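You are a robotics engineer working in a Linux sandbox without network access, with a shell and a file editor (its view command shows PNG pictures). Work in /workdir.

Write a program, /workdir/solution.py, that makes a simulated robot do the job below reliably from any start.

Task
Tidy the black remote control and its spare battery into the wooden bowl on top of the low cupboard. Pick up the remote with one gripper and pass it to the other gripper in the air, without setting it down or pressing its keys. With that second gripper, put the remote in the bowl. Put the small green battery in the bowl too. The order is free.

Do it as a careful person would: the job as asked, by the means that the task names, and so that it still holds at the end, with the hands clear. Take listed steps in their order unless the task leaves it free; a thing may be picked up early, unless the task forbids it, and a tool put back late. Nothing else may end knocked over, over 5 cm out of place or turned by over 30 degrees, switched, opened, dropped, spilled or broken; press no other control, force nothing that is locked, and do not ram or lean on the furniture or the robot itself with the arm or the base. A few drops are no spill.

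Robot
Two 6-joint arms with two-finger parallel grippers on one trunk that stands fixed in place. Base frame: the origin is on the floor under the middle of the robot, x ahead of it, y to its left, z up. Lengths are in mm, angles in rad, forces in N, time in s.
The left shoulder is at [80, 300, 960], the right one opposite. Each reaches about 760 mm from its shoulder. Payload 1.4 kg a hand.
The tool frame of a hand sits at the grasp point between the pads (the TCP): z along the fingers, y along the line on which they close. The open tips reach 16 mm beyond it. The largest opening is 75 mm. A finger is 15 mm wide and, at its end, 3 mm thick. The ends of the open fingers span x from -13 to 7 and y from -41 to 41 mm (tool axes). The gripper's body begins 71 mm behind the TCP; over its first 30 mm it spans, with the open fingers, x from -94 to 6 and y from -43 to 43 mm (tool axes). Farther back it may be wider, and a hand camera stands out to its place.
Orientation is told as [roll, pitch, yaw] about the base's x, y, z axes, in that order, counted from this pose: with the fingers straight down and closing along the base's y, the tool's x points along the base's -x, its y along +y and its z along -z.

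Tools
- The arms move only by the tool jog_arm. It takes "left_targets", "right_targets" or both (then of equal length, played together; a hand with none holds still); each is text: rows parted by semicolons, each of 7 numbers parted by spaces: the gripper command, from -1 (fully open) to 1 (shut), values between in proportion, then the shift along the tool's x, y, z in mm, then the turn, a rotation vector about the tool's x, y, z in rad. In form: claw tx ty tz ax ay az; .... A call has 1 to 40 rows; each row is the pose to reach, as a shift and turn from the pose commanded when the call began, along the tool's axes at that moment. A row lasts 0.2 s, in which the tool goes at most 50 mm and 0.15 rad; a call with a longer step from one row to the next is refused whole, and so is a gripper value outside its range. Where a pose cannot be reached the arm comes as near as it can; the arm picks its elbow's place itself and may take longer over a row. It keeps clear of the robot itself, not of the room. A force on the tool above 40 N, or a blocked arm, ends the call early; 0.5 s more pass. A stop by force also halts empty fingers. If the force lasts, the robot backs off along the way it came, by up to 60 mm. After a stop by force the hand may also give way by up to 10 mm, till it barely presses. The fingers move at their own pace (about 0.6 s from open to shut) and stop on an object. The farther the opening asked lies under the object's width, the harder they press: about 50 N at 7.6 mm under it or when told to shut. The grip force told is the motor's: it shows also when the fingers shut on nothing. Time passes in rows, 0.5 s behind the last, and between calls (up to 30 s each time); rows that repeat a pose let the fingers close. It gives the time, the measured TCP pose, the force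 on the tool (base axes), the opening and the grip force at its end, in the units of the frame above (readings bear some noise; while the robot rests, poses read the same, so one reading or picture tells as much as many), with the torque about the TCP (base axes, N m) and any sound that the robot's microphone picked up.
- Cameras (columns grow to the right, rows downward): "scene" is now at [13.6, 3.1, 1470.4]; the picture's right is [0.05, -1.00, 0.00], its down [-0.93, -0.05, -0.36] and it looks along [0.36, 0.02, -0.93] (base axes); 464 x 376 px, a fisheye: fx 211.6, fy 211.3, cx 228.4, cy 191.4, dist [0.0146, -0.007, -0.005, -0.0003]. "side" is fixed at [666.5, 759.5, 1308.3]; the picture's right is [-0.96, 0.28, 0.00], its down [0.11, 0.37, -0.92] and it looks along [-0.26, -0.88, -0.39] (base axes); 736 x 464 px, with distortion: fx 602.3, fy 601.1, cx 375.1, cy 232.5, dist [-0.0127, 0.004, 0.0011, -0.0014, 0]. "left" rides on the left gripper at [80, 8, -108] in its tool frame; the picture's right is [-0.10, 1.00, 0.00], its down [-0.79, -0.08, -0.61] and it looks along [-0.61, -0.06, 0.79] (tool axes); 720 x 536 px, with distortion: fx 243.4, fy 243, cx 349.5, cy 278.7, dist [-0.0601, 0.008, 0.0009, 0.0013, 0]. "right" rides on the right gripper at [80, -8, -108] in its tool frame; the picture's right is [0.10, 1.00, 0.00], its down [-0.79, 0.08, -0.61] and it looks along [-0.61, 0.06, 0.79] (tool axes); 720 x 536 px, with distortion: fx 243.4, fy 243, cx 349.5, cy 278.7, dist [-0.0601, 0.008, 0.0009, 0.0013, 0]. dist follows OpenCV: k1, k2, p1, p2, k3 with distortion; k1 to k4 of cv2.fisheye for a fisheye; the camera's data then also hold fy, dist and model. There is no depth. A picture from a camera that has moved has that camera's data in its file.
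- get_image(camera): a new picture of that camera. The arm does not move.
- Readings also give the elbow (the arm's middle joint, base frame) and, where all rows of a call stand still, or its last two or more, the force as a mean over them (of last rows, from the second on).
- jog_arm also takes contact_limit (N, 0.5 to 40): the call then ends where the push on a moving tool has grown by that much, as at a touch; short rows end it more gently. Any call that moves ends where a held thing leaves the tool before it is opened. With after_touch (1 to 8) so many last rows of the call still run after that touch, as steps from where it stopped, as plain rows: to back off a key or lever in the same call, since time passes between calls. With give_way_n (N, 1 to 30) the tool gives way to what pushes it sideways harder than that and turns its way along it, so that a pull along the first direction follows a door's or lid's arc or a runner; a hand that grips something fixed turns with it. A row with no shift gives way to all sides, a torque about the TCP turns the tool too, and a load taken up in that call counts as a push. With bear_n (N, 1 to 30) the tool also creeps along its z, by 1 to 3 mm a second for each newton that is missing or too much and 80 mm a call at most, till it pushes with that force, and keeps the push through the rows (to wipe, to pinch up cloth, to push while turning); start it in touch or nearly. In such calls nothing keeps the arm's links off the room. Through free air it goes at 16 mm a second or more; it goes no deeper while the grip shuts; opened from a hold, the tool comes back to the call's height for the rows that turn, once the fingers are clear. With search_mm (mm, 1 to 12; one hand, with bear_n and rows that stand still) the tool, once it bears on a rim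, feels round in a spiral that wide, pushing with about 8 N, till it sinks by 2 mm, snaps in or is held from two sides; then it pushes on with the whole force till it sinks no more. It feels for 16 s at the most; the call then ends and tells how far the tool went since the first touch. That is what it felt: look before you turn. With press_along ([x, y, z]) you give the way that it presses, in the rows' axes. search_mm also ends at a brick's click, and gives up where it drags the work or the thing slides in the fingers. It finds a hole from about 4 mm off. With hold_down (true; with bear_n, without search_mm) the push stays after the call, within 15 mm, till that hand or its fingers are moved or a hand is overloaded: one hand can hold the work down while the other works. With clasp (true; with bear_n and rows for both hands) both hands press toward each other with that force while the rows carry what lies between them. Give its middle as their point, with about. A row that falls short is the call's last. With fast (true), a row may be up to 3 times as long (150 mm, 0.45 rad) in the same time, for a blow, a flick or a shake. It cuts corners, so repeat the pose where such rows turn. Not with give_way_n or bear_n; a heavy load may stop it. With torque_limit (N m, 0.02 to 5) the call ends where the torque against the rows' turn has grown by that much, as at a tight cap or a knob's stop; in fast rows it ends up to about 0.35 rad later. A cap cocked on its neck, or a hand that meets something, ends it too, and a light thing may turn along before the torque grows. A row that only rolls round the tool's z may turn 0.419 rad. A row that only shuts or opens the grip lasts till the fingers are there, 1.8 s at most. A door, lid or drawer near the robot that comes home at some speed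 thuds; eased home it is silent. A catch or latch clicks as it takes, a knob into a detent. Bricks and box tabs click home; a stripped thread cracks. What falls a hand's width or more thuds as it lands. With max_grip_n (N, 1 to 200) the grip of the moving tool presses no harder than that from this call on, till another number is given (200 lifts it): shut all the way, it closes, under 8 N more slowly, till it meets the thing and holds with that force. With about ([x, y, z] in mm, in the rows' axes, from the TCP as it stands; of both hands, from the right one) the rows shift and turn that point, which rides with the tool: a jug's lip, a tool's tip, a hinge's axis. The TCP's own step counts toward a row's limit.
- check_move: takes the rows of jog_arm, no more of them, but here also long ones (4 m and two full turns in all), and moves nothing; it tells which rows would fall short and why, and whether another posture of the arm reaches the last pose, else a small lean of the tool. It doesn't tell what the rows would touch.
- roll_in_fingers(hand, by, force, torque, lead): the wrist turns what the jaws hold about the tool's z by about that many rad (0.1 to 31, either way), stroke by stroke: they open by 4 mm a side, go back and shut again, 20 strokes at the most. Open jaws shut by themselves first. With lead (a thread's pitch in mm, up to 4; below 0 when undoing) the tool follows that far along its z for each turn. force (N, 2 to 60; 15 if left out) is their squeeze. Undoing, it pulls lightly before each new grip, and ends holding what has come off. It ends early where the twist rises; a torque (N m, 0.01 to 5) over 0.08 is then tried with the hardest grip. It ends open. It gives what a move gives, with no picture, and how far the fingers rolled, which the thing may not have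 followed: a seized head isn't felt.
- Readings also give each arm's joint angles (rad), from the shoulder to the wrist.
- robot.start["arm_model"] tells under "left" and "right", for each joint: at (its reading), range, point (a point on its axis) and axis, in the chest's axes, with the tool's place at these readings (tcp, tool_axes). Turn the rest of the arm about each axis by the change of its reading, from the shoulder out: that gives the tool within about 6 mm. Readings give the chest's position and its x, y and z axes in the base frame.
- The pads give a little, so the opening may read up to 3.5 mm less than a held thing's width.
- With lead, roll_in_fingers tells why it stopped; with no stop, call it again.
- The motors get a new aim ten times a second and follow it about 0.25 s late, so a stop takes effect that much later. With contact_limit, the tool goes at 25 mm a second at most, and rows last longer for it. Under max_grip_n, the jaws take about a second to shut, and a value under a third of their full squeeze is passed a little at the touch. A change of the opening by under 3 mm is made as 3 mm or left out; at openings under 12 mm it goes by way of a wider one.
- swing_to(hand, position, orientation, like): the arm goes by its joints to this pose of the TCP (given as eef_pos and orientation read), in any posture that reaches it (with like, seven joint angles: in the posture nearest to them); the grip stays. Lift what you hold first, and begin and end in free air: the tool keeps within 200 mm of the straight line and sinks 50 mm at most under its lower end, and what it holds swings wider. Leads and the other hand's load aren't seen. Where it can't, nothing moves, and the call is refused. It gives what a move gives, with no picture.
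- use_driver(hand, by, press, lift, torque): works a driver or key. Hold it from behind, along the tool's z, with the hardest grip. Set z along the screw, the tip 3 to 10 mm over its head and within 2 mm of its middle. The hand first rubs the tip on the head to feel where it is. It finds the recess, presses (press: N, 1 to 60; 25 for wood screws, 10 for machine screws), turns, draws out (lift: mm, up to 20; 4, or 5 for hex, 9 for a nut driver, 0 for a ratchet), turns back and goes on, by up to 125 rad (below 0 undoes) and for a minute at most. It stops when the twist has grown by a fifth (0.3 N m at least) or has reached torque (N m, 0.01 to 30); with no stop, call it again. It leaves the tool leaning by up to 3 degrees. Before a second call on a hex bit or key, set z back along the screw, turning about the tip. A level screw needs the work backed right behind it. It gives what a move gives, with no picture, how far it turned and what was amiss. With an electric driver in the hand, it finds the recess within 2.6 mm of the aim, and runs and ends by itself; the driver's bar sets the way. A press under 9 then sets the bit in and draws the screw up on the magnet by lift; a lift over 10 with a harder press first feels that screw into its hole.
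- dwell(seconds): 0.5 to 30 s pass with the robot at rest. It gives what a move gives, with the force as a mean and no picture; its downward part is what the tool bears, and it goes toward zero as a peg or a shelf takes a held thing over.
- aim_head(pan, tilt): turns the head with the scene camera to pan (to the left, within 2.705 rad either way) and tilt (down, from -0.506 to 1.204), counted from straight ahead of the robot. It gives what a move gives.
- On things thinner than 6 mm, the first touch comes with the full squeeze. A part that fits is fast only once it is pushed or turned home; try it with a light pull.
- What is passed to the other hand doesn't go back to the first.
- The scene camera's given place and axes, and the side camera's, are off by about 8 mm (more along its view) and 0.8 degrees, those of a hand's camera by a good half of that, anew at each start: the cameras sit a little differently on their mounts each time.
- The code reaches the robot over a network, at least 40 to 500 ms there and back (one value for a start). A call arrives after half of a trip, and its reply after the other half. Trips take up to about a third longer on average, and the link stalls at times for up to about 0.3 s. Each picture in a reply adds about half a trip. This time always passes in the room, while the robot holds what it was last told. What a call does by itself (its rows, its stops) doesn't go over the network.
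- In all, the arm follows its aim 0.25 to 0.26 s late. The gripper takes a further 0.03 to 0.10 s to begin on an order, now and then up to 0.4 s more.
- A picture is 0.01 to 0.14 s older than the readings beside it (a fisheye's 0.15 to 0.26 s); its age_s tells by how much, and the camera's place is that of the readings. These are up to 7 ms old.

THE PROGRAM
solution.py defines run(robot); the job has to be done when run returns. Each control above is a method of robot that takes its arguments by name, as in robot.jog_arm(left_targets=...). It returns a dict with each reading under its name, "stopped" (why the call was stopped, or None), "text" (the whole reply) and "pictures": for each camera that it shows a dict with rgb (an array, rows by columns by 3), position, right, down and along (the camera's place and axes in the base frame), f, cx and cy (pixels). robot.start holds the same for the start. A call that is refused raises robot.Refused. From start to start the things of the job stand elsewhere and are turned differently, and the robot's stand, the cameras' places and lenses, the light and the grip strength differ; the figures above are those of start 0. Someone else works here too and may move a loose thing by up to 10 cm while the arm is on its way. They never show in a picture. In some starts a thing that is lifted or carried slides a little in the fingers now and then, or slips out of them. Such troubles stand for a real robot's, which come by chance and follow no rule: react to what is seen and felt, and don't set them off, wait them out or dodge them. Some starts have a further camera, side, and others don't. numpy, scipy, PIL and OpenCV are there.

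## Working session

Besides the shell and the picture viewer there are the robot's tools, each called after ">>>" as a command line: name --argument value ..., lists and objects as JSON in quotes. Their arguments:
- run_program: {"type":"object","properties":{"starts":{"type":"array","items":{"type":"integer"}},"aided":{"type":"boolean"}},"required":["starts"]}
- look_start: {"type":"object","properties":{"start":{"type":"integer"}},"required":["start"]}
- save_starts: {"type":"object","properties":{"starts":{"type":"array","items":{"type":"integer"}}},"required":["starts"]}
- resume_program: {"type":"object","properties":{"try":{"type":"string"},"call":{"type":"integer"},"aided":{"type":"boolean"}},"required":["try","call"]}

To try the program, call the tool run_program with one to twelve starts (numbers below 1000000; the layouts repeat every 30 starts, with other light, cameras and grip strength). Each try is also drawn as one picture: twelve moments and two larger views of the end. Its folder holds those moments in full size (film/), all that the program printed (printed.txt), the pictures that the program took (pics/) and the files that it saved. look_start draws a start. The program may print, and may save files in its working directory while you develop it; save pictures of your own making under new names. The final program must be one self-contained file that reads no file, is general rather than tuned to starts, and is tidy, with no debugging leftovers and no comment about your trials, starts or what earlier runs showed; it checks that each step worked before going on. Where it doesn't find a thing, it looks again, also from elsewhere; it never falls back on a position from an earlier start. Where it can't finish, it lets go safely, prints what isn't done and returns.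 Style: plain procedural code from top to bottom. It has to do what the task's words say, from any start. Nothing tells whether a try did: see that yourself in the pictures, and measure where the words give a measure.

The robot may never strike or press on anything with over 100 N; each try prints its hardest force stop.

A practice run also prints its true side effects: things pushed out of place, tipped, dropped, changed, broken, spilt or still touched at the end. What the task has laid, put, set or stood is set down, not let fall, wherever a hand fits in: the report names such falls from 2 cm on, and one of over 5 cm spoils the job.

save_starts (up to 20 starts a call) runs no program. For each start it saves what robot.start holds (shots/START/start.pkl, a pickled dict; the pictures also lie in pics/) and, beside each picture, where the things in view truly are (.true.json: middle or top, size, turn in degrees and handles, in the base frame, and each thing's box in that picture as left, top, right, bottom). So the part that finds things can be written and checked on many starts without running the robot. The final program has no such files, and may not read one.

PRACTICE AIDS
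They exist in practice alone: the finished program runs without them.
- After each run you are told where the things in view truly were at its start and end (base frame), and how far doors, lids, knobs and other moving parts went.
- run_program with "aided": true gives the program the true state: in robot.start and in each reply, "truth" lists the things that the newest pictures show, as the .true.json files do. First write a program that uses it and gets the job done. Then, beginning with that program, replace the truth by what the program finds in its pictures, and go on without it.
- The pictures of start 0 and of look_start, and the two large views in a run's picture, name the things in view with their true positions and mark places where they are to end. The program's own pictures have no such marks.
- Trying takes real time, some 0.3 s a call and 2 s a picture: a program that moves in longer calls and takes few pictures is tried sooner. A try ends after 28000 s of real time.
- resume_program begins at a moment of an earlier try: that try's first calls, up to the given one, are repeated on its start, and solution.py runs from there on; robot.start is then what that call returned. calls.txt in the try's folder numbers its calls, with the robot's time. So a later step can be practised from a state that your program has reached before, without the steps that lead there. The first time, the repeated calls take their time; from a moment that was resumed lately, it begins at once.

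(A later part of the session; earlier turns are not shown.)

>>> run_program --starts '[90,91,93,95,96,97,98,101,103,104,105,106]' --aided true

```text
start 90: the program ran to its end; ended at 129 s after 77 calls; force stops 0; side effects: none; picture: runs/015_start90/film.png
truly, at the start (base frame, mm): remote control middle [694.0, -181.0, 809.0], turned 87.0 degrees; wooden salad bowl middle [475.0, 160.0, 855.0], turned 97.0 degrees; rechargeable battery middle [560.0, -36.0, 807.0], turned 94.0 degrees; remote control power key middle [628.0, -177.0, 820.0], slid to -0.0 (shut 0.0, open 2.0); left games cupboard drawer middle [493.0, 325.0, 671.0], slid to 0.0 (shut 0.0, open 300.0); right games cupboard drawer middle [493.0, -125.0, 671.0], slid to 0.0 (shut 0.0, open 300.0); remote control channel key middle [662.0, -179.0, 820.0], slid to -0.0 (shut 0.0, open 2.0); remote control volume up key middle [696.0, -181.0, 820.0], slid to -0.0 (shut 0.0, open 2.0); remote control volume down key middle [730.0, -183.0, 820.0], slid to -0.0 (shut 0.0, open 2.0); slate coaster middle [682.0, 398.0, 809.0], turned -93.0 degrees; slate coaster middle [681.0, 401.0, 803.0], turned -90.0 degrees
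truly, at the end (base frame, mm): remote control middle [508.0, 225.0, 882.0], turned -143.0 degrees; wooden salad bowl middle [511.0, 221.0, 855.0], turned 96.0 degrees; rechargeable battery middle [496.0, 230.0, 815.0], turned -84.0 degrees; remote control volume down key middle [488.0, 252.0, 898.0], slid to -0.0 (shut 0.0, open 2.0); remote control volume up key middle [508.0, 225.0, 893.0], slid to -0.0 (shut 0.0, open 2.0); remote control channel key middle [528.0, 198.0, 888.0], slid to -0.0 (shut 0.0, open 2.0); remote control power key middle [548.0, 171.0, 884.0], slid to -0.0 (shut 0.0, open 2.0); left games cupboard drawer middle [493.0, 325.0, 671.0], slid to 0.0 (shut 0.0, open 300.0); slate coaster middle [682.0, 398.0, 809.0], turned -93.0 degrees; slate coaster middle [681.0, 401.0, 803.0], turned -90.0 degrees
truly, parts that move: remote control power key slides from 0 (shut) to 2 (open) mm: -0 at the start, -0 to -0 on the way, -0 at the end; left games cupboard drawer slides from 0 (shut) to 300 (open) mm: 0 at the start, 0 to 0 on the way, 0 at the end; right games cupboard drawer slides from 0 (shut) to 300 (open) mm: 0 at the start, 0 to 0 on the way, 0 at the end; remote control channel key slides from 0 (shut) to 2 (open) mm: -0 at the start, -0 to -0 on the way, -0 at the end; remote control volume up key slides from 0 (shut) to 2 (open) mm: -0 at the start, -0 to -0 on the way, -0 at the end; remote control volume down key slides from 0 (shut) to 2 (open) mm: -0 at the start, -0 to -0 on the way, -0 at the end; lounge blind slat 29 turns from -75 (shut) to 75 (open) degrees: -22 at the start, -22 to -22 on the way, -22 at the end; lounge blind slat 28 turns from -75 (shut) to 75 (open) degrees: -22 at the start, -22 to -22 on the way, -22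 at the end
Setback: the right hand has not got where it was sent
The remote is in the bowl.
The battery is in the bowl.

start 91: the program ran to its end; ended at 116 s after 64 calls; force stops 0; side effects: none; picture: runs/015_start91/film.png
truly, at the start (base frame, mm): remote control middle [570.0, -168.0, 809.0], turned -64.0 degrees; wooden salad bowl middle [530.0, 235.0, 855.0], turned 88.0 degrees; rechargeable battery middle [408.0, 10.0, 807.0], turned -133.0 degrees; remote control volume down key middle [538.0, -184.0, 820.0], slid to -0.0 (shut 0.0, open 2.0); remote control volume up key middle [568.0, -169.0, 820.0], slid to -0.0 (shut 0.0, open 2.0); remote control channel key middle [599.0, -154.0, 820.0], slid to -0.0 (shut 0.0, open 2.0); remote control power key middle [629.0, -139.0, 820.0], slid to -0.0 (shut 0.0, open 2.0); left games cupboard drawer middle [493.0, 375.0, 671.0], slid to 0.0 (shut 0.0, open 300.0); slate coaster middle [572.0, 448.0, 809.0], turned -93.0 degrees; right games cupboard drawer middle [493.0, -75.0, 671.0], slid to 0.0 (shut 0.0, open 300.0)
truly, at the end (base frame, mm): remote control middle [525.0, 246.0, 882.0], turned 66.0 degrees; wooden salad bowl middle [530.0, 235.0, 855.0], turned 87.0 degrees; rechargeable battery middle [513.0, 254.0, 815.0], turned -23.0 degrees; remote control power key middle [467.0, 261.0, 910.0], slid to -0.0 (shut 0.0, open 2.0); remote control channel key middle [498.0, 251.0, 901.0], slid to -0.0 (shut 0.0, open 2.0); remote control volume up key middle [529.0, 241.0, 892.0], slid to -0.0 (shut 0.0, open 2.0); remote control volume down key middle [560.0, 230.0, 883.0], slid to -0.0 (shut 0.0, open 2.0); slate coaster middle [572.0, 448.0, 809.0], turned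 -93.0 degrees; slate coaster middle [571.0, 451.0, 803.0], turned -90.0 degrees; left games cupboard drawer middle [493.0, 375.0, 671.0], slid to 0.0 (shut 0.0, open 300.0); film disc middle [624.0, 561.0, 801.0], turned -180.0 degrees
truly, parts that move: remote control volume down key slides from 0 (shut) to 2 (open) mm: -0 at the start, -0 to -0 on the way, -0 at the end; remote control volume up key slides from 0 (shut) to 2 (open) mm: -0 at the start, -0 to -0 on the way, -0 at the end; remote control channel key slides from 0 (shut) to 2 (open) mm: -0 at the start, -0 to -0 on the way, -0 at the end; remote control power key slides from 0 (shut) to 2 (open) mm: -0 at the start, -0 to -0 on the way, -0 at the end; left games cupboard drawer slides from 0 (shut) to 300 (open) mm: 0 at the start, 0 to 0 on the way, 0 at the end; right games cupboard drawer slides from 0 (shut) to 300 (open) mm: 0 at the start, 0 to 0 on the way, 0 at the end; lounge blind slat 29 turns from -75 (shut) to 75 (open) degrees: -22 at the start, -22 to -22 on the way, -22 at the end; lounge blind slat 28 turns from -75 (shut) to 75 (open) degrees: -22 at the start, -22 to -22 on the way, -22 at the end
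The remote is in the bowl.
The battery is in the bowl.

start 93: the program ran to its end; ended at 179 s after 111 calls; force stops 0; side effects: none; picture: runs/015_start93/film.png
truly, at the start (base frame, mm): remote control middle [535.0, -59.0, 809.0], turned 58.0 degrees; wooden salad bowl middle [456.0, 313.0, 855.0], turned -180.0 degrees; rechargeable battery middle [575.0, 125.0, 807.0], turned -147.0 degrees; slate coaster middle [584.0, 448.0, 809.0], turned -93.0 degrees; left games cupboard drawer middle [493.0, 375.0, 671.0], slid to 0.0 (shut 0.0, open 300.0); slate coaster middle [583.0, 451.0, 803.0], turned -90.0 degrees; remote control volume up key middle [537.0, -60.0, 820.0], slid to -0.0 (shut 0.0, open 2.0); remote control volume down key middle [565.0, -78.0, 820.0], slid to -0.0 (shut 0.0, open 2.0); remote control channel key middle [508.0, -42.0, 820.0], slid to -0.0 (shut 0.0, open 2.0); remote control power key middle [479.0, -24.0, 820.0], slid to -0.0 (shut 0.0, open 2.0); right games cupboard drawer middle [493.0, -75.0, 671.0], slid to 0.0 (shut 0.0, open 300.0); film disc middle [636.0, 561.0, 801.0], turned -180.0 degrees
truly, at the end (base frame, mm): remote control middle [453.0, 310.0, 881.0], turned -11.0 degrees; wooden salad bowl middle [456.0, 313.0, 855.0], turned -180.0 degrees; rechargeable battery middle [441.0, 323.0, 815.0], turned -154.0 degrees; remote control power key middle [466.0, 376.0, 884.0], slid to -0.0 (shut 0.0, open 2.0); remote control channel key middle [460.0, 342.0, 888.0], slid to -0.0 (shut 0.0, open 2.0); remote control volume up key middle [454.0, 309.0, 893.0], slid to -0.0 (shut 0.0, open 2.0); remote control volume down key middle [448.0, 276.0, 897.0], slid to -0.0 (shut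 0.0, open 2.0); slate coaster middle [584.0, 448.0, 809.0], turned -93.0 degrees; left games cupboard drawer middle [493.0, 375.0, 671.0], slid to 0.0 (shut 0.0, open 300.0); film disc middle [636.0, 561.0, 801.0], turned -180.0 degrees
truly, parts that move: left games cupboard drawer slides from 0 (shut) to 300 (open) mm: 0 at the start, 0 to 0 on the way, 0 at the end; remote control volume up key slides from 0 (shut) to 2 (open) mm: -0 at the start, -0 to -0 on the way, -0 at the end; remote control volume down key slides from 0 (shut) to 2 (open) mm: -0 at the start, -0 to -0 on the way, -0 at the end; remote control channel key slides from 0 (shut) to 2 (open) mm: -0 at the start, -0 to -0 on the way, -0 at the end; remote control power key slides from 0 (shut) to 2 (open) mm: -0 at the start, -0 to -0 on the way, -0 at the end; right games cupboard drawer slides from 0 (shut) to 300 (open) mm: 0 at the start, 0 to 0 on the way, 0 at the end; lounge blind slat 28 turns from -75 (shut) to 75 (open) degrees: -22 at the start, -22 to -22 on the way, -22 at the end; lounge blind slat 27 turns from -75 (shut) to 75 (open) degrees: -22 at the start, -22 to -22 on the way, -22 at the end
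Setback: stopped in row 40 (right hand): the held thing left the tool; the commanded pose is now the measured one
Setback: stopped in row 4 (right hand): the held thing left the tool; the commanded pose is now the measured one
The remote is in the bowl.
The battery is in the bowl.

start 95: the program ran to its end; ended at 115 s after 66 calls; force stops 0; side effects: none; picture: runs/015_start95/film.png
truly, at the start (base frame, mm): remote control middle [438.0, -325.0, 809.0], turned -35.0 degrees; wooden salad bowl middle [437.0, 85.0, 855.0], turned 72.0 degrees; rechargeable battery middle [468.0, -94.0, 807.0], turned 160.0 degrees; remote control volume up key middle [437.0, -327.0, 820.0], slid to -0.0 (shut 0.0, open 2.0); remote control volume down key middle [418.0, -355.0, 820.0], slid to -0.0 (shut 0.0, open 2.0); remote control channel key middle [456.0, -299.0, 820.0], slid to -0.0 (shut 0.0, open 2.0); remote control power key middle [475.0, -271.0, 820.0], slid to -0.0 (shut 0.0, open 2.0); slate coaster middle [583.0, 292.0, 809.0], turned -93.0 degrees; slate coaster middle [582.0, 295.0, 803.0], turned -90.0 degrees; left games cupboard drawer middle [443.0, 275.0, 671.0], slid to 0.0 (shut 0.0, open 300.0); right games cupboard drawer middle [443.0, -175.0, 671.0], slid to 0.0 (shut 0.0, open 300.0); film disc middle [635.0, 404.0, 801.0], turned -180.0 degrees
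truly, at the end (base frame, mm): remote control middle [430.0, 117.0, 870.0], turned 7.0 degrees; wooden salad bowl middle [437.0, 85.0, 855.0], turned 72.0 degrees; rechargeable battery middle [414.0, 99.0, 815.0], turned -33.0 degrees; remote control power key middle [425.0, 162.0, 920.0], slid to -0.0 (shut 0.0, open 2.0); remote control channel key middle [428.0, 135.0, 899.0], slid to -0.0 (shut 0.0, open 2.0); remote control volume up key middle [431.0, 109.0, 878.0], slid to -0.0 (shut 0.0, open 2.0); slate coaster middle [583.0, 292.0, 809.0], turned -93.0 degrees; slate coaster middle [582.0, 295.0, 803.0], turned -90.0 degrees; remote control volume down key middle [434.0, 82.0, 857.0], slid to -0.0 (shut 0.0, open 2.0); left games cupboard drawer middle [443.0, 275.0, 671.0], slid to 0.0 (shut 0.0, open 300.0); film disc middle [635.0, 404.0, 801.0], turned -180.0 degrees; right games cupboard drawer middle [443.0, -175.0, 671.0], slid to 0.0 (shut 0.0, open 300.0)
truly, parts that move: remote control volume up key slides from 0 (shut) to 2 (open) mm: -0 at the start, -0 to -0 on the way, -0 at the end; remote control volume down key slides from 0 (shut) to 2 (open) mm: -0 at the start, -0 to -0 on the way, -0 at the end; remote control channel key slides from 0 (shut) to 2 (open) mm: -0 at the start, -0 to -0 on the way, -0 at the end; remote control power key slides from 0 (shut) to 2 (open) mm: -0 at the start, -0 to -0 on the way, -0 at the end; left games cupboard drawer slides from 0 (shut) to 300 (open) mm: 0 at the start, 0 to 0 on the way, 0 at the end; right games cupboard drawer slides from 0 (shut) to 300 (open) mm: 0 at the start, 0 to 0 on the way, 0 at the end; lounge blind slat 29 turns from -75 (shut) to 75 (open) degrees: -22 at the start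, -22 to -22 on the way, -22 at the end; lounge blind slat 28 turns from -75 (shut) to 75 (open) degrees: -22 at the start, -22 to -22 on the way, -22 at the end
The remote is in the bowl.
The battery is in the bowl.

start 96: the program ran to its end; ended at 108 s after 65 calls; force stops 0; side effects: none; picture: runs/015_start96/film.png
truly, at the start (base frame, mm): remote control middle [513.0, -241.0, 809.0], turned 93.0 degrees; wooden salad bowl middle [486.0, 155.0, 855.0], turned -112.0 degrees; rechargeable battery middle [431.0, -46.0, 807.0], turned -54.0 degrees; remote control power key middle [447.0, -244.0, 820.0], slid to -0.0 (shut 0.0, open 2.0); remote control channel key middle [481.0, -243.0, 820.0], slid to -0.0 (shut 0.0, open 2.0); remote control volume up key middle [515.0, -241.0, 820.0], slid to -0.0 (shut 0.0, open 2.0); remote control volume down key middle [549.0, -239.0, 820.0], slid to -0.0 (shut 0.0, open 2.0); left games cupboard drawer middle [493.0, 325.0, 671.0], slid to 0.0 (shut 0.0, open 300.0); slate coaster middle [563.0, 398.0, 809.0], turned -93.0 degrees; slate coaster middle [562.0, 401.0, 803.0], turned -90.0 degrees; right games cupboard drawer middle [493.0, -125.0, 671.0], slid to 0.0 (shut 0.0, open 300.0); film disc middle [615.0, 511.0, 801.0], turned -180.0 degrees
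truly, at the end (base frame, mm): remote control middle [482.0, 156.0, 883.0], turned -87.0 degrees; wooden salad bowl middle [486.0, 155.0, 855.0], turned -112.0 degrees; rechargeable battery middle [476.0, 146.0, 815.0], turned 127.0 degrees; remote control volume down key middle [448.0, 155.0, 899.0], slid to -0.0 (shut 0.0, open 2.0); remote control volume up key middle [481.0, 156.0, 894.0], slid to -0.0 (shut 0.0, open 2.0); slate coaster middle [563.0, 398.0, 809.0], turned -93.0 degrees; slate coaster middle [562.0, 401.0, 803.0], turned -90.0 degrees; remote control channel key middle [515.0, 157.0, 889.0], slid to -0.0 (shut 0.0, open 2.0); remote control power key middle [548.0, 159.0, 884.0], slid to -0.0 (shut 0.0, open 2.0); left games cupboard drawer middle [493.0, 325.0, 671.0], slid to 0.0 (shut 0.0, open 300.0); film disc middle [615.0, 511.0, 801.0], turned -180.0 degrees
truly, parts that move: remote control power key slides from 0 (shut) to 2 (open) mm: -0 at the start, -0 to -0 on the way, -0 at the end; remote control channel key slides from 0 (shut) to 2 (open) mm: -0 at the start, -0 to -0 on the way, -0 at the end; remote control volume up key slides from 0 (shut) to 2 (open) mm: -0 at the start, -0 to -0 on the way, -0 at the end; remote control volume down key slides from 0 (shut) to 2 (open) mm: -0 at the start, -0 to -0 on the way, -0 at the end; left games cupboard drawer slides from 0 (shut) to 300 (open) mm: 0 at the start, 0 to 0 on the way, 0 at the end; right games cupboard drawer slides from 0 (shut) to 300 (open) mm: 0 at the start, 0 to 0 on the way, 0 at the end; lounge blind slat 29 turns from -75 (shut) to 75 (open) degrees: -22 at the start, -22 to -22 on the way, -22 at the end; lounge blind slat 28 turns from -75 (shut) to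 75 (open) degrees: -22 at the start, -22 to -22 on the way, -22 at the end
The remote is in the bowl.
The battery is in the bowl.

start 97: the program ran to its end; ended at 119 s after 64 calls; force stops 0; side effects: none; picture: runs/015_start97/film.png
truly, at the start (base frame, mm): remote control middle [403.0, -166.0, 809.0], turned 72.0 degrees; wooden salad bowl middle [450.0, 221.0, 855.0], turned -172.0 degrees; rechargeable battery middle [483.0, -56.0, 807.0], turned -110.0 degrees; remote control volume down key middle [437.0, -177.0, 820.0], slid to -0.0 (shut 0.0, open 2.0); remote control volume up key middle [405.0, -167.0, 820.0], slid to -0.0 (shut 0.0, open 2.0); remote control channel key middle [372.0, -156.0, 820.0], slid to -0.0 (shut 0.0, open 2.0); remote control power key middle [340.0, -146.0, 820.0], slid to -0.0 (shut 0.0, open 2.0); left games cupboard drawer middle [443.0, 375.0, 671.0], slid to 0.0 (shut 0.0, open 300.0); slate coaster middle [583.0, 423.0, 809.0], turned -93.0 degrees; slate coaster middle [582.0, 426.0, 803.0], turned -90.0 degrees; right games cupboard drawer middle [443.0, -75.0, 671.0], slid to 0.0 (shut 0.0, open 300.0); film disc middle [635.0, 535.0, 801.0], turned -180.0 degrees
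truly, at the end (base frame, mm): remote control middle [446.0, 219.0, 882.0], turned -81.0 degrees; wooden salad bowl middle [450.0, 221.0, 855.0], turned -173.0 degrees; rechargeable battery middle [435.0, 233.0, 815.0], turned -148.0 degrees; remote control volume down key middle [413.0, 215.0, 899.0], slid to -0.0 (shut 0.0, open 2.0); remote control volume up key middle [446.0, 220.0, 894.0], slid to -0.0 (shut 0.0, open 2.0); remote control channel key middle [479.0, 225.0, 888.0], slid to -0.0 (shut 0.0, open 2.0); remote control power key middle [512.0, 230.0, 883.0], slid to -0.0 (shut 0.0, open 2.0); slate coaster middle [583.0, 423.0, 809.0], turned -93.0 degrees; slate coaster middle [582.0, 426.0, 803.0], turned -90.0 degrees; left games cupboard drawer middle [443.0, 375.0, 671.0], slid to 0.0 (shut 0.0, open 300.0); film disc middle [635.0, 535.0, 801.0], turned -180.0 degrees
truly, parts that move: remote control volume down key slides from 0 (shut) to 2 (open) mm: -0 at the start, -0 to -0 on the way, -0 at the end; remote control volume up key slides from 0 (shut) to 2 (open) mm: -0 at the start, -0 to -0 on the way, -0 at the end; remote control channel key slides from 0 (shut) to 2 (open) mm: -0 at the start, -0 to -0 on the way, -0 at the end; remote control power key slides from 0 (shut) to 2 (open) mm: -0 at the start, -0 to -0 on the way, -0 at the end; left games cupboard drawer slides from 0 (shut) to 300 (open) mm: 0 at the start, 0 to 0 on the way, 0 at the end; right games cupboard drawer slides from 0 (shut) to 300 (open) mm: 0 at the start, 0 to 0 on the way, 0 at the end; lounge blind slat 29 turns from -75 (shut) to 75 (open) degrees: -22 at the start, -22 to -22 on the way, -22 at the end; lounge blind slat 28 turns from -75 (shut) to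 75 (open) degrees: -22 at the start, -22 to -22 on the way, -22 at the end
The remote is in the bowl.
The battery is in the bowl.

start 98: the program ran to its end; ended at 128 s after 67 calls; force stops 0; side effects: none; picture: runs/015_start98/film.png
truly, at the start (base frame, mm): remote control middle [559.0, -266.0, 809.0], turned 51.0 degrees; wooden salad bowl middle [587.0, 144.0, 855.0], turned 47.0 degrees; rechargeable battery middle [488.0, -103.0, 807.0], turned 110.0 degrees; remote control power key middle [508.0, -224.0, 820.0], slid to -0.0 (shut 0.0, open 2.0); remote control channel key middle [534.0, -246.0, 820.0], slid to -0.0 (shut 0.0, open 2.0); remote control volume up key middle [561.0, -267.0, 820.0], slid to -0.0 (shut 0.0, open 2.0); remote control volume down key middle [587.0, -289.0, 820.0], slid to -0.0 (shut 0.0, open 2.0); left games cupboard drawer middle [493.0, 325.0, 671.0], slid to 0.0 (shut 0.0, open 300.0); right games cupboard drawer middle [493.0, -125.0, 671.0], slid to 0.0 (shut 0.0, open 300.0); slate coaster middle [685.0, 398.0, 809.0], turned -93.0 degrees; film disc middle [737.0, 511.0, 801.0], turned -180.0 degrees
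truly, at the end (base frame, mm): remote control middle [582.0, 144.0, 882.0], turned -122.0 degrees; wooden salad bowl middle [587.0, 144.0, 855.0], turned 47.0 degrees; rechargeable battery middle [601.0, 147.0, 815.0], turned 158.0 degrees; remote control volume down key middle [554.0, 163.0, 899.0], slid to -0.0 (shut 0.0, open 2.0); left games cupboard drawer middle [493.0, 325.0, 671.0], slid to 0.0 (shut 0.0, open 300.0); remote control volume up key middle [582.0, 145.0, 893.0], slid to -0.0 (shut 0.0, open 2.0); slate coaster middle [685.0, 398.0, 809.0], turned -93.0 degrees; remote control channel key middle [610.0, 127.0, 888.0], slid to -0.0 (shut 0.0, open 2.0); slate coaster middle [684.0, 401.0, 803.0], turned -90.0 degrees
truly, parts that move: remote control power key slides from 0 (shut) to 2 (open) mm: -0 at the start, -0 to -0 on the way, -0 at the end; remote control channel key slides from 0 (shut) to 2 (open) mm: -0 at the start, -0 to -0 on the way, -0 at the end; remote control volume up key slides from 0 (shut) to 2 (open) mm: -0 at the start, -0 to -0 on the way, -0 at the end; remote control volume down key slides from 0 (shut) to 2 (open) mm: -0 at the start, -0 to -0 on the way, -0 at the end; left games cupboard drawer slides from 0 (shut) to 300 (open) mm: 0 at the start, 0 to 0 on the way, 0 at the end; right games cupboard drawer slides from 0 (shut) to 300 (open) mm: 0 at the start, 0 to 0 on the way, 0 at the end; lounge blind slat 29 turns from -75 (shut) to 75 (open) degrees: -22 at the start, -22 to -22 on the way, -22 at the end; lounge blind slat 28 turns from -75 (shut) to 75 (open) degrees: -22 at the start, -22 to -22 on the way, -22 at the end
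The remote is in the bowl.
The battery is in the bowl.

start 101: the program ran to its end; ended at 113 s after 64 calls; force stops 0; side effects: none; picture: runs/015_start101/film.png
truly, at the start (base frame, mm): remote control middle [545.0, -290.0, 809.0], turned 140.0 degrees; wooden salad bowl middle [452.0, 263.0, 855.0], turned 180.0 degrees; rechargeable battery middle [542.0, 102.0, 807.0], turned 139.0 degrees; remote control power key middle [502.0, -340.0, 820.0], slid to -0.0 (shut 0.0, open 2.0); remote control channel key middle [524.0, -314.0, 820.0], slid to -0.0 (shut 0.0, open 2.0); left games cupboard drawer middle [493.0, 325.0, 671.0], slid to 0.0 (shut 0.0, open 300.0); remote control volume up key middle [546.0, -288.0, 820.0], slid to -0.0 (shut 0.0, open 2.0); slate coaster middle [580.0, 398.0, 809.0], turned -93.0 degrees; slate coaster middle [579.0, 401.0, 803.0], turned -90.0 degrees; remote control volume down key middle [568.0, -263.0, 820.0], slid to -0.0 (shut 0.0, open 2.0); film disc middle [632.0, 511.0, 801.0], turned -180.0 degrees
truly, at the end (base frame, mm): remote control middle [451.0, 265.0, 883.0], turned -136.0 degrees; wooden salad bowl middle [452.0, 263.0, 855.0], turned -180.0 degrees; rechargeable battery middle [425.0, 260.0, 815.0], turned 19.0 degrees; remote control volume down key middle [425.0, 288.0, 898.0], slid to -0.0 (shut 0.0, open 2.0); remote control volume up key middle [449.0, 264.0, 894.0], slid to -0.0 (shut 0.0, open 2.0); remote control channel key middle [473.0, 240.0, 891.0], slid to -0.0 (shut 0.0, open 2.0); remote control power key middle [496.0, 216.0, 887.0], slid to -0.0 (shut 0.0, open 2.0); slate coaster middle [580.0, 398.0, 809.0], turned -93.0 degrees; slate coaster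 middle [579.0, 401.0, 803.0], turned -90.0 degrees; left games cupboard drawer middle [493.0, 325.0, 671.0], slid to 0.0 (shut 0.0, open 300.0); film disc middle [632.0, 511.0, 801.0], turned -180.0 degrees
truly, parts that move: remote control power key slides from 0 (shut) to 2 (open) mm: -0 at the start, -0 to -0 on the way, -0 at the end; remote control channel key slides from 0 (shut) to 2 (open) mm: -0 at the start, -0 to -0 on the way, -0 at the end; left games cupboard drawer slides from 0 (shut) to 300 (open) mm: 0 at the start, 0 to 0 on the way, 0 at the end; remote control volume up key slides from 0 (shut) to 2 (open) mm: -0 at the start, -0 to -0 on the way, -0 at the end; remote control volume down key slides from 0 (shut) to 2 (open) mm: -0 at the start, -0 to -0 on the way, -0 at the end; right games cupboard drawer slides from 0 (shut) to 300 (open) mm: 0 at the start, 0 to 0 on the way, 0 at the end; lounge blind slat 29 turns from -75 (shut) to 75 (open) degrees: -22 at the start, -22 to -22 on the way, -22 at the end; lounge blind slat 28 turns from -75 (shut) to 75 (open) degrees: -22 at the start, -22 to -22 on the way, -22 at the end
The remote is in the bowl.
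The battery is in the bowl.

start 103: the program ran to its end; ended at 216 s after 115 calls; force stops 0; side effects: none; picture: runs/015_start103/film.png
truly, at the start (base frame, mm): remote control middle [543.0, -184.0, 809.0], turned -10.0 degrees; wooden salad bowl middle [443.0, 226.0, 855.0], turned -86.0 degrees; rechargeable battery middle [544.0, 26.0, 807.0], turned -2.0 degrees; remote control volume down key middle [537.0, -219.0, 820.0], slid to -0.0 (shut 0.0, open 2.0); remote control volume up key middle [543.0, -186.0, 820.0], slid to -0.0 (shut 0.0, open 2.0); remote control channel key middle [549.0, -153.0, 820.0], slid to -0.0 (shut 0.0, open 2.0); left games cupboard drawer middle [493.0, 325.0, 671.0], slid to 0.0 (shut 0.0, open 300.0); remote control power key middle [555.0, -119.0, 820.0], slid to -0.0 (shut 0.0, open 2.0); slate coaster middle [633.0, 351.0, 809.0], turned -93.0 degrees; slate coaster middle [632.0, 354.0, 803.0], turned -90.0 degrees; right games cupboard drawer middle [493.0, -125.0, 671.0], slid to 0.0 (shut 0.0, open 300.0); film disc middle [685.0, 463.0, 801.0], turned -180.0 degrees
truly, at the end (base frame, mm): remote control middle [482.0, 165.0, 882.0], turned 53.0 degrees; wooden salad bowl middle [484.0, 163.0, 855.0], turned -83.0 degrees; rechargeable battery middle [544.0, 26.0, 807.0], turned -2.0 degrees; remote control power key middle [429.0, 202.0, 900.0], slid to -0.0 (shut 0.0, open 2.0); remote control channel key middle [456.0, 182.0, 897.0], slid to -0.0 (shut 0.0, open 2.0); remote control volume up key middle [484.0, 163.0, 893.0], slid to -0.0 (shut 0.0, open 2.0); remote control volume down key middle [511.0, 143.0, 889.0], slid to -0.0 (shut 0.0, open 2.0); slate coaster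 middle [633.0, 351.0, 809.0], turned -93.0 degrees; left games cupboard drawer middle [493.0, 325.0, 671.0], slid to 0.0 (shut 0.0, open 300.0); slate coaster middle [632.0, 354.0, 803.0], turned -90.0 degrees; film disc middle [685.0, 463.0, 801.0], turned -180.0 degrees
truly, parts that move: remote control volume down key slides from 0 (shut) to 2 (open) mm: -0 at the start, -0 to -0 on the way, -0 at the end; remote control volume up key slides from 0 (shut) to 2 (open) mm: -0 at the start, -0 to -0 on the way, -0 at the end; remote control channel key slides from 0 (shut) to 2 (open) mm: -0 at the start, -0 to -0 on the way, -0 at the end; left games cupboard drawer slides from 0 (shut) to 300 (open) mm: 0 at the start, 0 to 0 on the way, 0 at the end; remote control power key slides from 0 (shut) to 2 (open) mm: -0 at the start, -0 to -0 on the way, -0 at the end; right games cupboard drawer slides from 0 (shut) to 300 (open) mm: 0 at the start, 0 to 0 on the way, 0 at the end; lounge blind slat 29 turns from -75 (shut) to 75 (open) degrees: -22 at the start, -22 to -22 on the way, -22 at the end; lounge blind slat 28 turns from -75 (shut) to 75 (open) degrees: -22 at the start, -22 to -22 on the way, -22 at the end
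Setback: the battery is not where it was
Setback: the battery is not where it was
Setback: the battery is not where it was
Setback: the battery is not where it was
Setback: the battery is not where it was
Setback: the battery is not where it was
Setback: the battery is not where it was
The remote is in the bowl.
Not done: the battery is not in the bowl.

start 104: the program ran to its end; ended at 128 s after 79 calls; force stops 0; side effects: none; picture: runs/015_start104/film.png
truly, at the start (base frame, mm): remote control middle [563.0, -216.0, 809.0], turned 2.0 degrees; wooden salad bowl middle [574.0, 171.0, 855.0], turned 67.0 degrees; rechargeable battery middle [352.0, 23.0, 807.0], turned 55.0 degrees; remote control volume down key middle [564.0, -252.0, 820.0], slid to -0.0 (shut 0.0, open 2.0); remote control volume up key middle [563.0, -218.0, 820.0], slid to -0.0 (shut 0.0, open 2.0); remote control channel key middle [562.0, -184.0, 820.0], slid to -0.0 (shut 0.0, open 2.0); left games cupboard drawer middle [443.0, 325.0, 671.0], slid to 0.0 (shut 0.0, open 300.0); remote control power key middle [561.0, -150.0, 820.0], slid to -0.0 (shut 0.0, open 2.0); slate coaster middle [618.0, 398.0, 809.0], turned -93.0 degrees; slate coaster middle [617.0, 401.0, 803.0], turned -90.0 degrees; right games cupboard drawer middle [443.0, -125.0, 671.0], slid to 0.0 (shut 0.0, open 300.0); film disc middle [670.0, 511.0, 801.0], turned -180.0 degrees
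truly, at the end (base frame, mm): remote control middle [571.0, 174.0, 882.0], turned 47.0 degrees; wooden salad bowl middle [573.0, 171.0, 855.0], turned 66.0 degrees; rechargeable battery middle [586.0, 182.0, 815.0], turned -14.0 degrees; remote control power key middle [524.0, 217.0, 902.0], slid to -0.0 (shut 0.0, open 2.0); remote control channel key middle [549.0, 194.0, 897.0], slid to -0.0 (shut 0.0, open 2.0); left games cupboard drawer middle [443.0, 325.0, 671.0], slid to 0.0 (shut 0.0, open 300.0); slate coaster middle [618.0, 398.0, 809.0], turned -93.0 degrees; remote control volume up key middle [573.0, 171.0, 892.0], slid to -0.0 (shut 0.0, open 2.0); slate coaster middle [617.0, 401.0, 803.0], turned -90.0 degrees; remote control volume down key middle [598.0, 148.0, 888.0], slid to -0.0 (shut 0.0, open 2.0); film disc middle [670.0, 511.0, 801.0], turned -180.0 degrees; right games cupboard drawer middle [443.0, -125.0, 671.0], slid to 0.0 (shut 0.0, open 300.0)
truly, parts that move: remote control volume down key slides from 0 (shut) to 2 (open) mm: -0 at the start, -0 to -0 on the way, -0 at the end; remote control volume up key slides from 0 (shut) to 2 (open) mm: -0 at the start, -0 to -0 on the way, -0 at the end; remote control channel key slides from 0 (shut) to 2 (open) mm: -0 at the start, -0 to -0 on the way, -0 at the end; left games cupboard drawer slides from 0 (shut) to 300 (open) mm: 0 at the start, 0 to 0 on the way, 0 at the end; remote control power key slides from 0 (shut) to 2 (open) mm: -0 at the start, -0 to -0 on the way, -0 at the end; right games cupboard drawer slides from 0 (shut) to 300 (open) mm: 0 at the start, 0 to 0 on the way, 0 at the end; lounge blind slat 29 turns from -75 (shut) to 75 (open) degrees: -22 at the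 start, -22 to -22 on the way, -22 at the end; lounge blind slat 28 turns from -75 (shut) to 75 (open) degrees: -22 at the start, -22 to -22 on the way, -22 at the end
The remote is in the bowl.
The battery is in the bowl.

start 105: the program ran to its end; ended at 131 s after 87 calls; force stops 0; side effects: none; picture: runs/015_start105/film.png
truly, at the start (base frame, mm): remote control middle [486.0, -204.0, 809.0], turned 15.0 degrees; wooden salad bowl middle [486.0, 170.0, 855.0], turned 168.0 degrees; rechargeable battery middle [433.0, -53.0, 807.0], turned 35.0 degrees; remote control volume down key middle [495.0, -239.0, 820.0], slid to -0.0 (shut 0.0, open 2.0); remote control volume up key middle [487.0, -206.0, 820.0], slid to -0.0 (shut 0.0, open 2.0); remote control channel key middle [478.0, -173.0, 820.0], slid to -0.0 (shut 0.0, open 2.0); remote control power key middle [469.0, -140.0, 820.0], slid to -0.0 (shut 0.0, open 2.0); left games cupboard drawer middle [493.0, 325.0, 671.0], slid to 0.0 (shut 0.0, open 300.0); right games cupboard drawer middle [493.0, -125.0, 671.0], slid to 0.0 (shut 0.0, open 300.0); slate coaster middle [662.0, 398.0, 809.0], turned -93.0 degrees
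truly, at the end (base frame, mm): remote control middle [481.0, 162.0, 881.0], turned 137.0 degrees; wooden salad bowl middle [488.0, 171.0, 855.0], turned 167.0 degrees; rechargeable battery middle [467.0, 169.0, 815.0], turned -173.0 degrees; remote control volume up key middle [485.0, 167.0, 891.0], slid to -0.0 (shut 0.0, open 2.0); remote control volume down key middle [507.0, 190.0, 879.0], slid to -0.0 (shut 0.0, open 2.0); remote control channel key middle [463.0, 143.0, 903.0], slid to -0.0 (shut 0.0, open 2.0); remote control power key middle [442.0, 120.0, 915.0], slid to -0.0 (shut 0.0, open 2.0); left games cupboard drawer middle [493.0, 325.0, 671.0], slid to 0.0 (shut 0.0, open 300.0); slate coaster middle [662.0, 398.0, 809.0], turned -93.0 degrees
truly, parts that move: remote control volume down key slides from 0 (shut) to 2 (open) mm: -0 at the start, -0 to -0 on the way, -0 at the end; remote control volume up key slides from 0 (shut) to 2 (open) mm: -0 at the start, -0 to -0 on the way, -0 at the end; remote control channel key slides from 0 (shut) to 2 (open) mm: -0 at the start, -0 to -0 on the way, -0 at the end; remote control power key slides from 0 (shut) to 2 (open) mm: -0 at the start, -0 to -0 on the way, -0 at the end; left games cupboard drawer slides from 0 (shut) to 300 (open) mm: 0 at the start, 0 to 0 on the way, 0 at the end; right games cupboard drawer slides from 0 (shut) to 300 (open) mm: 0 at the start, 0 to 0 on the way, 0 at the end; lounge blind slat 29 turns from -75 (shut) to 75 (open) degrees: -22 at the start, -22 to -22 on the way, -22 at the end; lounge blind slat 28 turns from -75 (shut) to 75 (open) degrees: -22 at the start, -22 to -22 on the way, -22 at the end
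The remote is in the bowl.
The battery is in the bowl.

start 106: the program ran to its end; ended at 109 s after 78 calls; force stops 0; side effects: remote is still touched; picture: runs/015_start106/film.png
truly, at the start (base frame, mm): remote control middle [399.0, -132.0, 809.0], turned -155.0 degrees; wooden salad bowl middle [502.0, 199.0, 855.0], turned 173.0 degrees; rechargeable battery middle [532.0, 12.0, 807.0], turned -57.0 degrees; remote control power key middle [426.0, -192.0, 820.0], slid to -0.0 (shut 0.0, open 2.0); remote control channel key middle [412.0, -161.0, 820.0], slid to -0.0 (shut 0.0, open 2.0); remote control volume up key middle [398.0, -130.0, 820.0], slid to -0.0 (shut 0.0, open 2.0); remote control volume down key middle [384.0, -99.0, 820.0], slid to -0.0 (shut 0.0, open 2.0); left games cupboard drawer middle [493.0, 325.0, 671.0], slid to 0.0 (shut 0.0, open 300.0); right games cupboard drawer middle [493.0, -125.0, 671.0], slid to 0.0 (shut 0.0, open 300.0); slate coaster middle [598.0, 398.0, 809.0], turned -93.0 degrees; film disc middle [651.0, 511.0, 801.0], turned -180.0 degrees
truly, at the end (base frame, mm): remote control middle [340.0, -135.0, 851.0], turned -12.0 degrees; wooden salad bowl middle [502.0, 199.0, 855.0], turned 173.0 degrees; rechargeable battery middle [499.0, 210.0, 815.0], turned 22.0 degrees; remote control volume down key middle [304.0, -130.0, 863.0], slid to -0.0 (shut 0.0, open 2.0); remote control volume up key middle [336.0, -125.0, 853.0], slid to -0.0 (shut 0.0, open 2.0); remote control channel key middle [368.0, -119.0, 842.0], slid to -0.0 (shut 0.0, open 2.0); remote control power key middle [400.0, -113.0, 832.0], slid to -0.0 (shut 0.0, open 2.0); right games cupboard drawer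 middle [493.0, -125.0, 671.0], slid to 0.0 (shut 0.0, open 300.0); slate coaster middle [598.0, 398.0, 809.0], turned -93.0 degrees; left games cupboard drawer middle [493.0, 325.0, 671.0], slid to 0.0 (shut 0.0, open 300.0); film disc middle [651.0, 511.0, 801.0], turned -180.0 degrees
truly, parts that move: remote control power key slides from 0 (shut) to 2 (open) mm: -0 at the start, -0 to -0 on the way, -0 at the end; remote control channel key slides from 0 (shut) to 2 (open) mm: -0 at the start, -0 to -0 on the way, -0 at the end; remote control volume up key slides from 0 (shut) to 2 (open) mm: -0 at the start, -0 to -0 on the way, -0 at the end; remote control volume down key slides from 0 (shut) to 2 (open) mm: -0 at the start, -0 to -0 on the way, -0 at the end; left games cupboard drawer slides from 0 (shut) to 300 (open) mm: 0 at the start, 0 to 0 on the way, 0 at the end; right games cupboard drawer slides from 0 (shut) to 300 (open) mm: 0 at the start, 0 to 0 on the way, 0 at the end; lounge blind slat 29 turns from -75 (shut) to 75 (open) degrees: -22 at the start, -22 to -22 on the way, -22 at the end; lounge blind slat 28 turns from -75 (shut) to 75 (open) degrees: -22 at the start, -22 to -22 on the way, -22 at the end
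Setback: the right hand has not got where it was sent
Setback: the right hand has not got where it was sent
Setback: the right hand has not got where it was sent
Setback: the right hand has not got where it was sent
Setback: the right hand has not got where it was sent
Setback: the right hand has not got where it was sent
Setback: the right hand has not got where it was sent
Setback: the right hand has not got where it was sent
Setback: the right hand has not got where it was sent
Setback: the right hand has not got where it was sent
Not done: the remote is not in the bowl.
The battery is in the bowl.
```

```bash
cd /workdir && grep -n "" runs/015_start106/trace.txt | sed -n '40,110p' | cut -c1-170
```

```text
40:#29 48s   measure bowl (502 199 912 y0 p-1.1 r-0.9) found 0.93 true [502, 199, 855] y263 t0
41:#29 48s   measure bowl (502 199 912 y0 p-1.1 r-0.8) found 0.94 true [502, 199, 855] y263 t0
42:#29 48s   in_bowl battery True true [499, 210, 815] y112 t12
43:#29 48s WITHDRAW
44:#30 52s     move left (310 400 990 y20 p-8.1 r0.0) err [ 0.2 -0.1 -0.4] 0.1deg F [5.6 1.2 3.4] gap 75.0
45:#30 52s FETCH right remote
46:#31 52s     open right 75 gap 75.0 force 0.1 z 987
47:#32 55s     move right (345 -158 999 y26 p-9.9 r0.1) err [ 0.5  3.2 -0.6] 0.3deg F [-4.4 -2.1 -3.2] gap 75.0
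48:#33 55s   measure remote (414 -117 810 y117 p-1.0 r7.6) found 1.00 true [399, -132, 809] y-65 t0
49:#33 55s   measure remote (414 -117 810 y117 p-1.0 r7.5) found 1.00 true [399, -132, 809] y-65 t0
50:#33 55s PICK right remote
51:#34 56s     open right 75 gap 75.0 force 0.1 z 1000
52:#35 60s     move right (375 -27 898 y-62 p-32.4 r-2.0) err [ 2.7  4.2 -0.2] 1.1deg F [ -5.9 -10.5  -3.1] gap 75.0
53:#36 60s   measure remote (399 -125 798 y116 p-1.5 r-3.2) found 0.94 true [399, -132, 809] y-65 t0
54:#36 60s   measure remote (399 -125 798 y116 p-1.7 r-2.9) found 0.97 true [399, -132, 809] y-65 t0
55:#37 61s     open right 75 gap 75.0 force 0.0 z 898
56:#38 62s     move right (364 -49 845 y-62 p-32.3 r-2.8) err [ 0.9  1.1 -1.6] 0.3deg F [ 4.5  6.3 -0.6] gap 75.0
57:#39 62s   measure remote (400 -127 802 y116 p-1.3 r-1.9) found 1.00 true [399, -132, 809] y-65 t0
58:#39 62s   measure remote (401 -127 802 y116 p-1.3 r-2.2) found 1.00 true [399, -132, 809] y-65 t0
59:#40 64s     move right (367 -60 821 y-62 p-32.5 r-3.8) err [-2.4  1.3  2.8] 0.3deg F [-3.2 -1.4  4.7] gap 74.9
60:#41 65s     move right (368 -59 819 y-62 p-33.0 r-3.2) err [-1.6  2.4 13.4] 0.7deg F [ 1.   5.5 11.7] gap 74.7
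61:#42 67s     open right 0 gap 48.5 force 59.2 z 818
62:#43 68s     move right (369 -42 862 y-64 p-32.6 r-0.7) err [ 0.1  0.7 -3.4] 0.4deg F [-0.7 -4.  -2.5] gap 48.5
63:#43 68s PASS_REMOTE
64:#44 68s   measure remote (399 -111 845 y112 p-3.8 r-2.0) found 0.99 true [399, -119, 850] y-70 t0
65:#45 71s TEXT right hand out of reach, approached as far as the arm can: row 5 (row 5: joint 6 at its end (1 is at the shoulder); short by 10.0 mm and 0.035 rad)
66:#46 75s     move right (298 -182 903 y-0 p-49.5 r-13.5) err [-164.1  -68.1   -4.9] 107.0deg F [ 0.4  3.9 -0.9] gap 48.5
67:#46 75s PRINT Setback: the right hand has not got where it was sent
68:#46 75s RECOVER
69:#47 76s     move left (309 400 991 y20 p-7.9 r0.0) err [-0.5 -0.4  1.1] 0.2deg F [-2.3 -1.8 -1.6] gap 75.0
70:#48 78s TEXT right hand out of reach, approached as far as the arm can: row 6 (row 6: joint 6 at its end (1 is at the shoulder); short by 9.0 mm and 0.087 rad)
71:#48 78s     move right (297 -122 904 y-47 p-54.6 r-3.6) err [ -1.   60.1 -76.5] 39.1deg F [ 1.1  0.  -1.2] gap 48.5
72:#49 78s TEXT right hand out of reach, approached as far as the arm can: row 1 (row 1: joint 6 at its end (1 is at the shoulder); short by 14.0 mm and 0.105 rad)
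73:#49 78s     move right (298 -122 903 y-47 p-54.4 r-3.7) err [-12.  277.8 -87.1] 54.4deg F [-2.5 -3.3 -1.8] gap 48.5
74:#49 78s PRINT Setback: the right hand has not got where it was sent
75:#49 78s RECOVER
76:#50 79s     move left (310 400 993 y20 p-8.0 r0.0) err [0.3 0.1 1. ] 0.1deg F [-2.1 -1.2 -2.4] gap 75.0
77:#51 80s TEXT right hand out of reach, approached as far as the arm can: row 1 (row 1: joint 6 at its end (1 is at the shoulder); short by 28.0 mm and 0.087 rad)
78:#52 84s TEXT right hand out of reach, approached as far as the arm can: row 18 (row 18: joint 4 at its end (1 is at the shoulder); short by 4.0 mm and 0.052 rad)
79:#53 86s TEXT right hand out of reach, approached as far as the arm can: row 4 (row 4: joint 4 at its end (1 is at the shoulder); short by 10.0 mm and 0.017 rad)
80:#53 86s     move right (292 -130 913 y30 p0.2 r-56.0) err [ 81.9  58.1 -66.7] 134.4deg F [-0.8 -4.7 -2. ] gap 48.5
81:#54 87s TEXT right hand out of reach, approached as far as the arm can: row 1 (row 1: joint 4 at its end (1 is at the shoulder); short by 2.0 mm and 0.07 rad)
82:#54 87s     move right (291 -132 910 y31 p2.5 r-56.4) err [-18.9 268.4 -79.7] 73.2deg F [-0.1 -0.7 -0.4] gap 48.4
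83:#54 87s PRINT Setback: the right hand has not got where it was sent
84:#54 87s RECOVER
85:#55 87s     move left (310 400 996 y20 p-8.2 r0.0) err [ 0.6 -0.5  1.3] 0.2deg F [-0.7  0.7 -2.3] gap 75.0
86:#56 89s TEXT right hand out of reach, approached as far as the arm can: row 3 (row 3: the arm would meet the robot's body; short by 3.0 mm and 0.017 rad)
87:#56 89s     move right (258 -130 866 y44 p11.1 r-71.8) err [ -33.4    1.2 -113.8] 39.9deg F [ 0.2 -5.1  8.1] gap 47.5
88:#57 90s TEXT right hand out of reach, approached as far as the arm can: row 1 (row 1: the arm would meet the robot's body; short by 23.0 mm and 0.122 rad)
89:#57 90s     move right (258 -130 866 y44 p11.0 r-71.8) err [ -52.5  269.6 -123.9] 95.8deg F [ 1.3 -3.6  7.7] gap 47.5
90:#57 90s PRINT Setback: the right hand has not got where it was sent
91:#57 90s RECOVER
92:#58 90s     move left (311 400 999 y20 p-8.3 r0.0) err [0.3 0.1 2.4] 0.1deg F [-3.8 -1.6 -3.3] gap 75.0
93:#59 91s TEXT right hand out of reach, approached as far as the arm can: row 1 (row 1: the arm would meet the robot's body; short by 23.0 mm and 0.122 rad)
94:#59 91s     move right (258 -130 866 y44 p11.0 r-71.8) err [   0.     0.1 -114. ] 90.0deg F [ 0.7 -4.3  8. ] gap 47.5
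95:#60 92s TEXT right hand out of reach, approached as far as the arm can: row 1 (row 1: the arm would meet the robot's body; short by 10.0 mm and 0.14 rad)
96:#60 92s     move right (258 -130 866 y44 p11.0 r-71.8) err [ -52.4  269.7 -124. ] 95.8deg F [-0.3 -2.7  7.6] gap 47.5
97:#60 92s PRINT Setback: the right hand has not got where it was sent
98:#60 92s RECOVER
99:#61 93s     move left (311 401 1003 y20 p-8.4 r-0.0) err [0.4 0.1 2.4] 0.1deg F [-3.3 -1.9 -2. ] gap 75.0
100:#62 94s TEXT right hand out of reach, approached as far as the arm can: row 1 (row 1: the arm would meet the robot's body; short by 22.0 mm and 0.122 rad)
101:#62 94s     move right (258 -130 866 y44 p11.0 r-71.8) err [   0.    0. -114.] 90.0deg F [ 1.3 -3.3  8.1] gap 47.5
102:#63 95s TEXT right hand out of reach, approached as far as the arm can: row 1 (row 1: the arm would meet the robot's body; short by 10.0 mm and 0.14 rad)
103:#63 95s     move right (258 -130 866 y44 p11.0 r-71.8) err [ -52.4  269.7 -124. ] 95.8deg F [ 0.2 -2.4  7.6] gap 47.5
104:#63 95s PRINT Setback: the right hand has not got where it was sent
105:#63 95s RECOVER
106:#64 96s     move left (311 401 1007 y20 p-8.6 r0.0) err [0.3 0.2 3.1] 0.1deg F [2.1 0.2 0.7] gap 75.0
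107:#65 97s TEXT right hand out of reach, approached as far as the arm can: row 1 (row 1: the arm would meet the robot's body; short by 23.0 mm and 0.122 rad)
108:#65 97s     move right (258 -130 866 y44 p11.0 r-71.9) err [   0.    0. -114.] 90.0deg F [ 0.  -2.9  8.2] gap 47.5
109:#66 98s TEXT right hand out of reach, approached as far as the arm can: row 1 (row 1: the arm would meet the robot's body; short by 9.0 mm and 0.14 rad)
110:#66 98s     move right (258 -130 866 y44 p11.1 r-71.9) err [ -52.4  269.8 -124. ] 96.0deg F [ 1.  -3.2  7.7] gap 47.5
```

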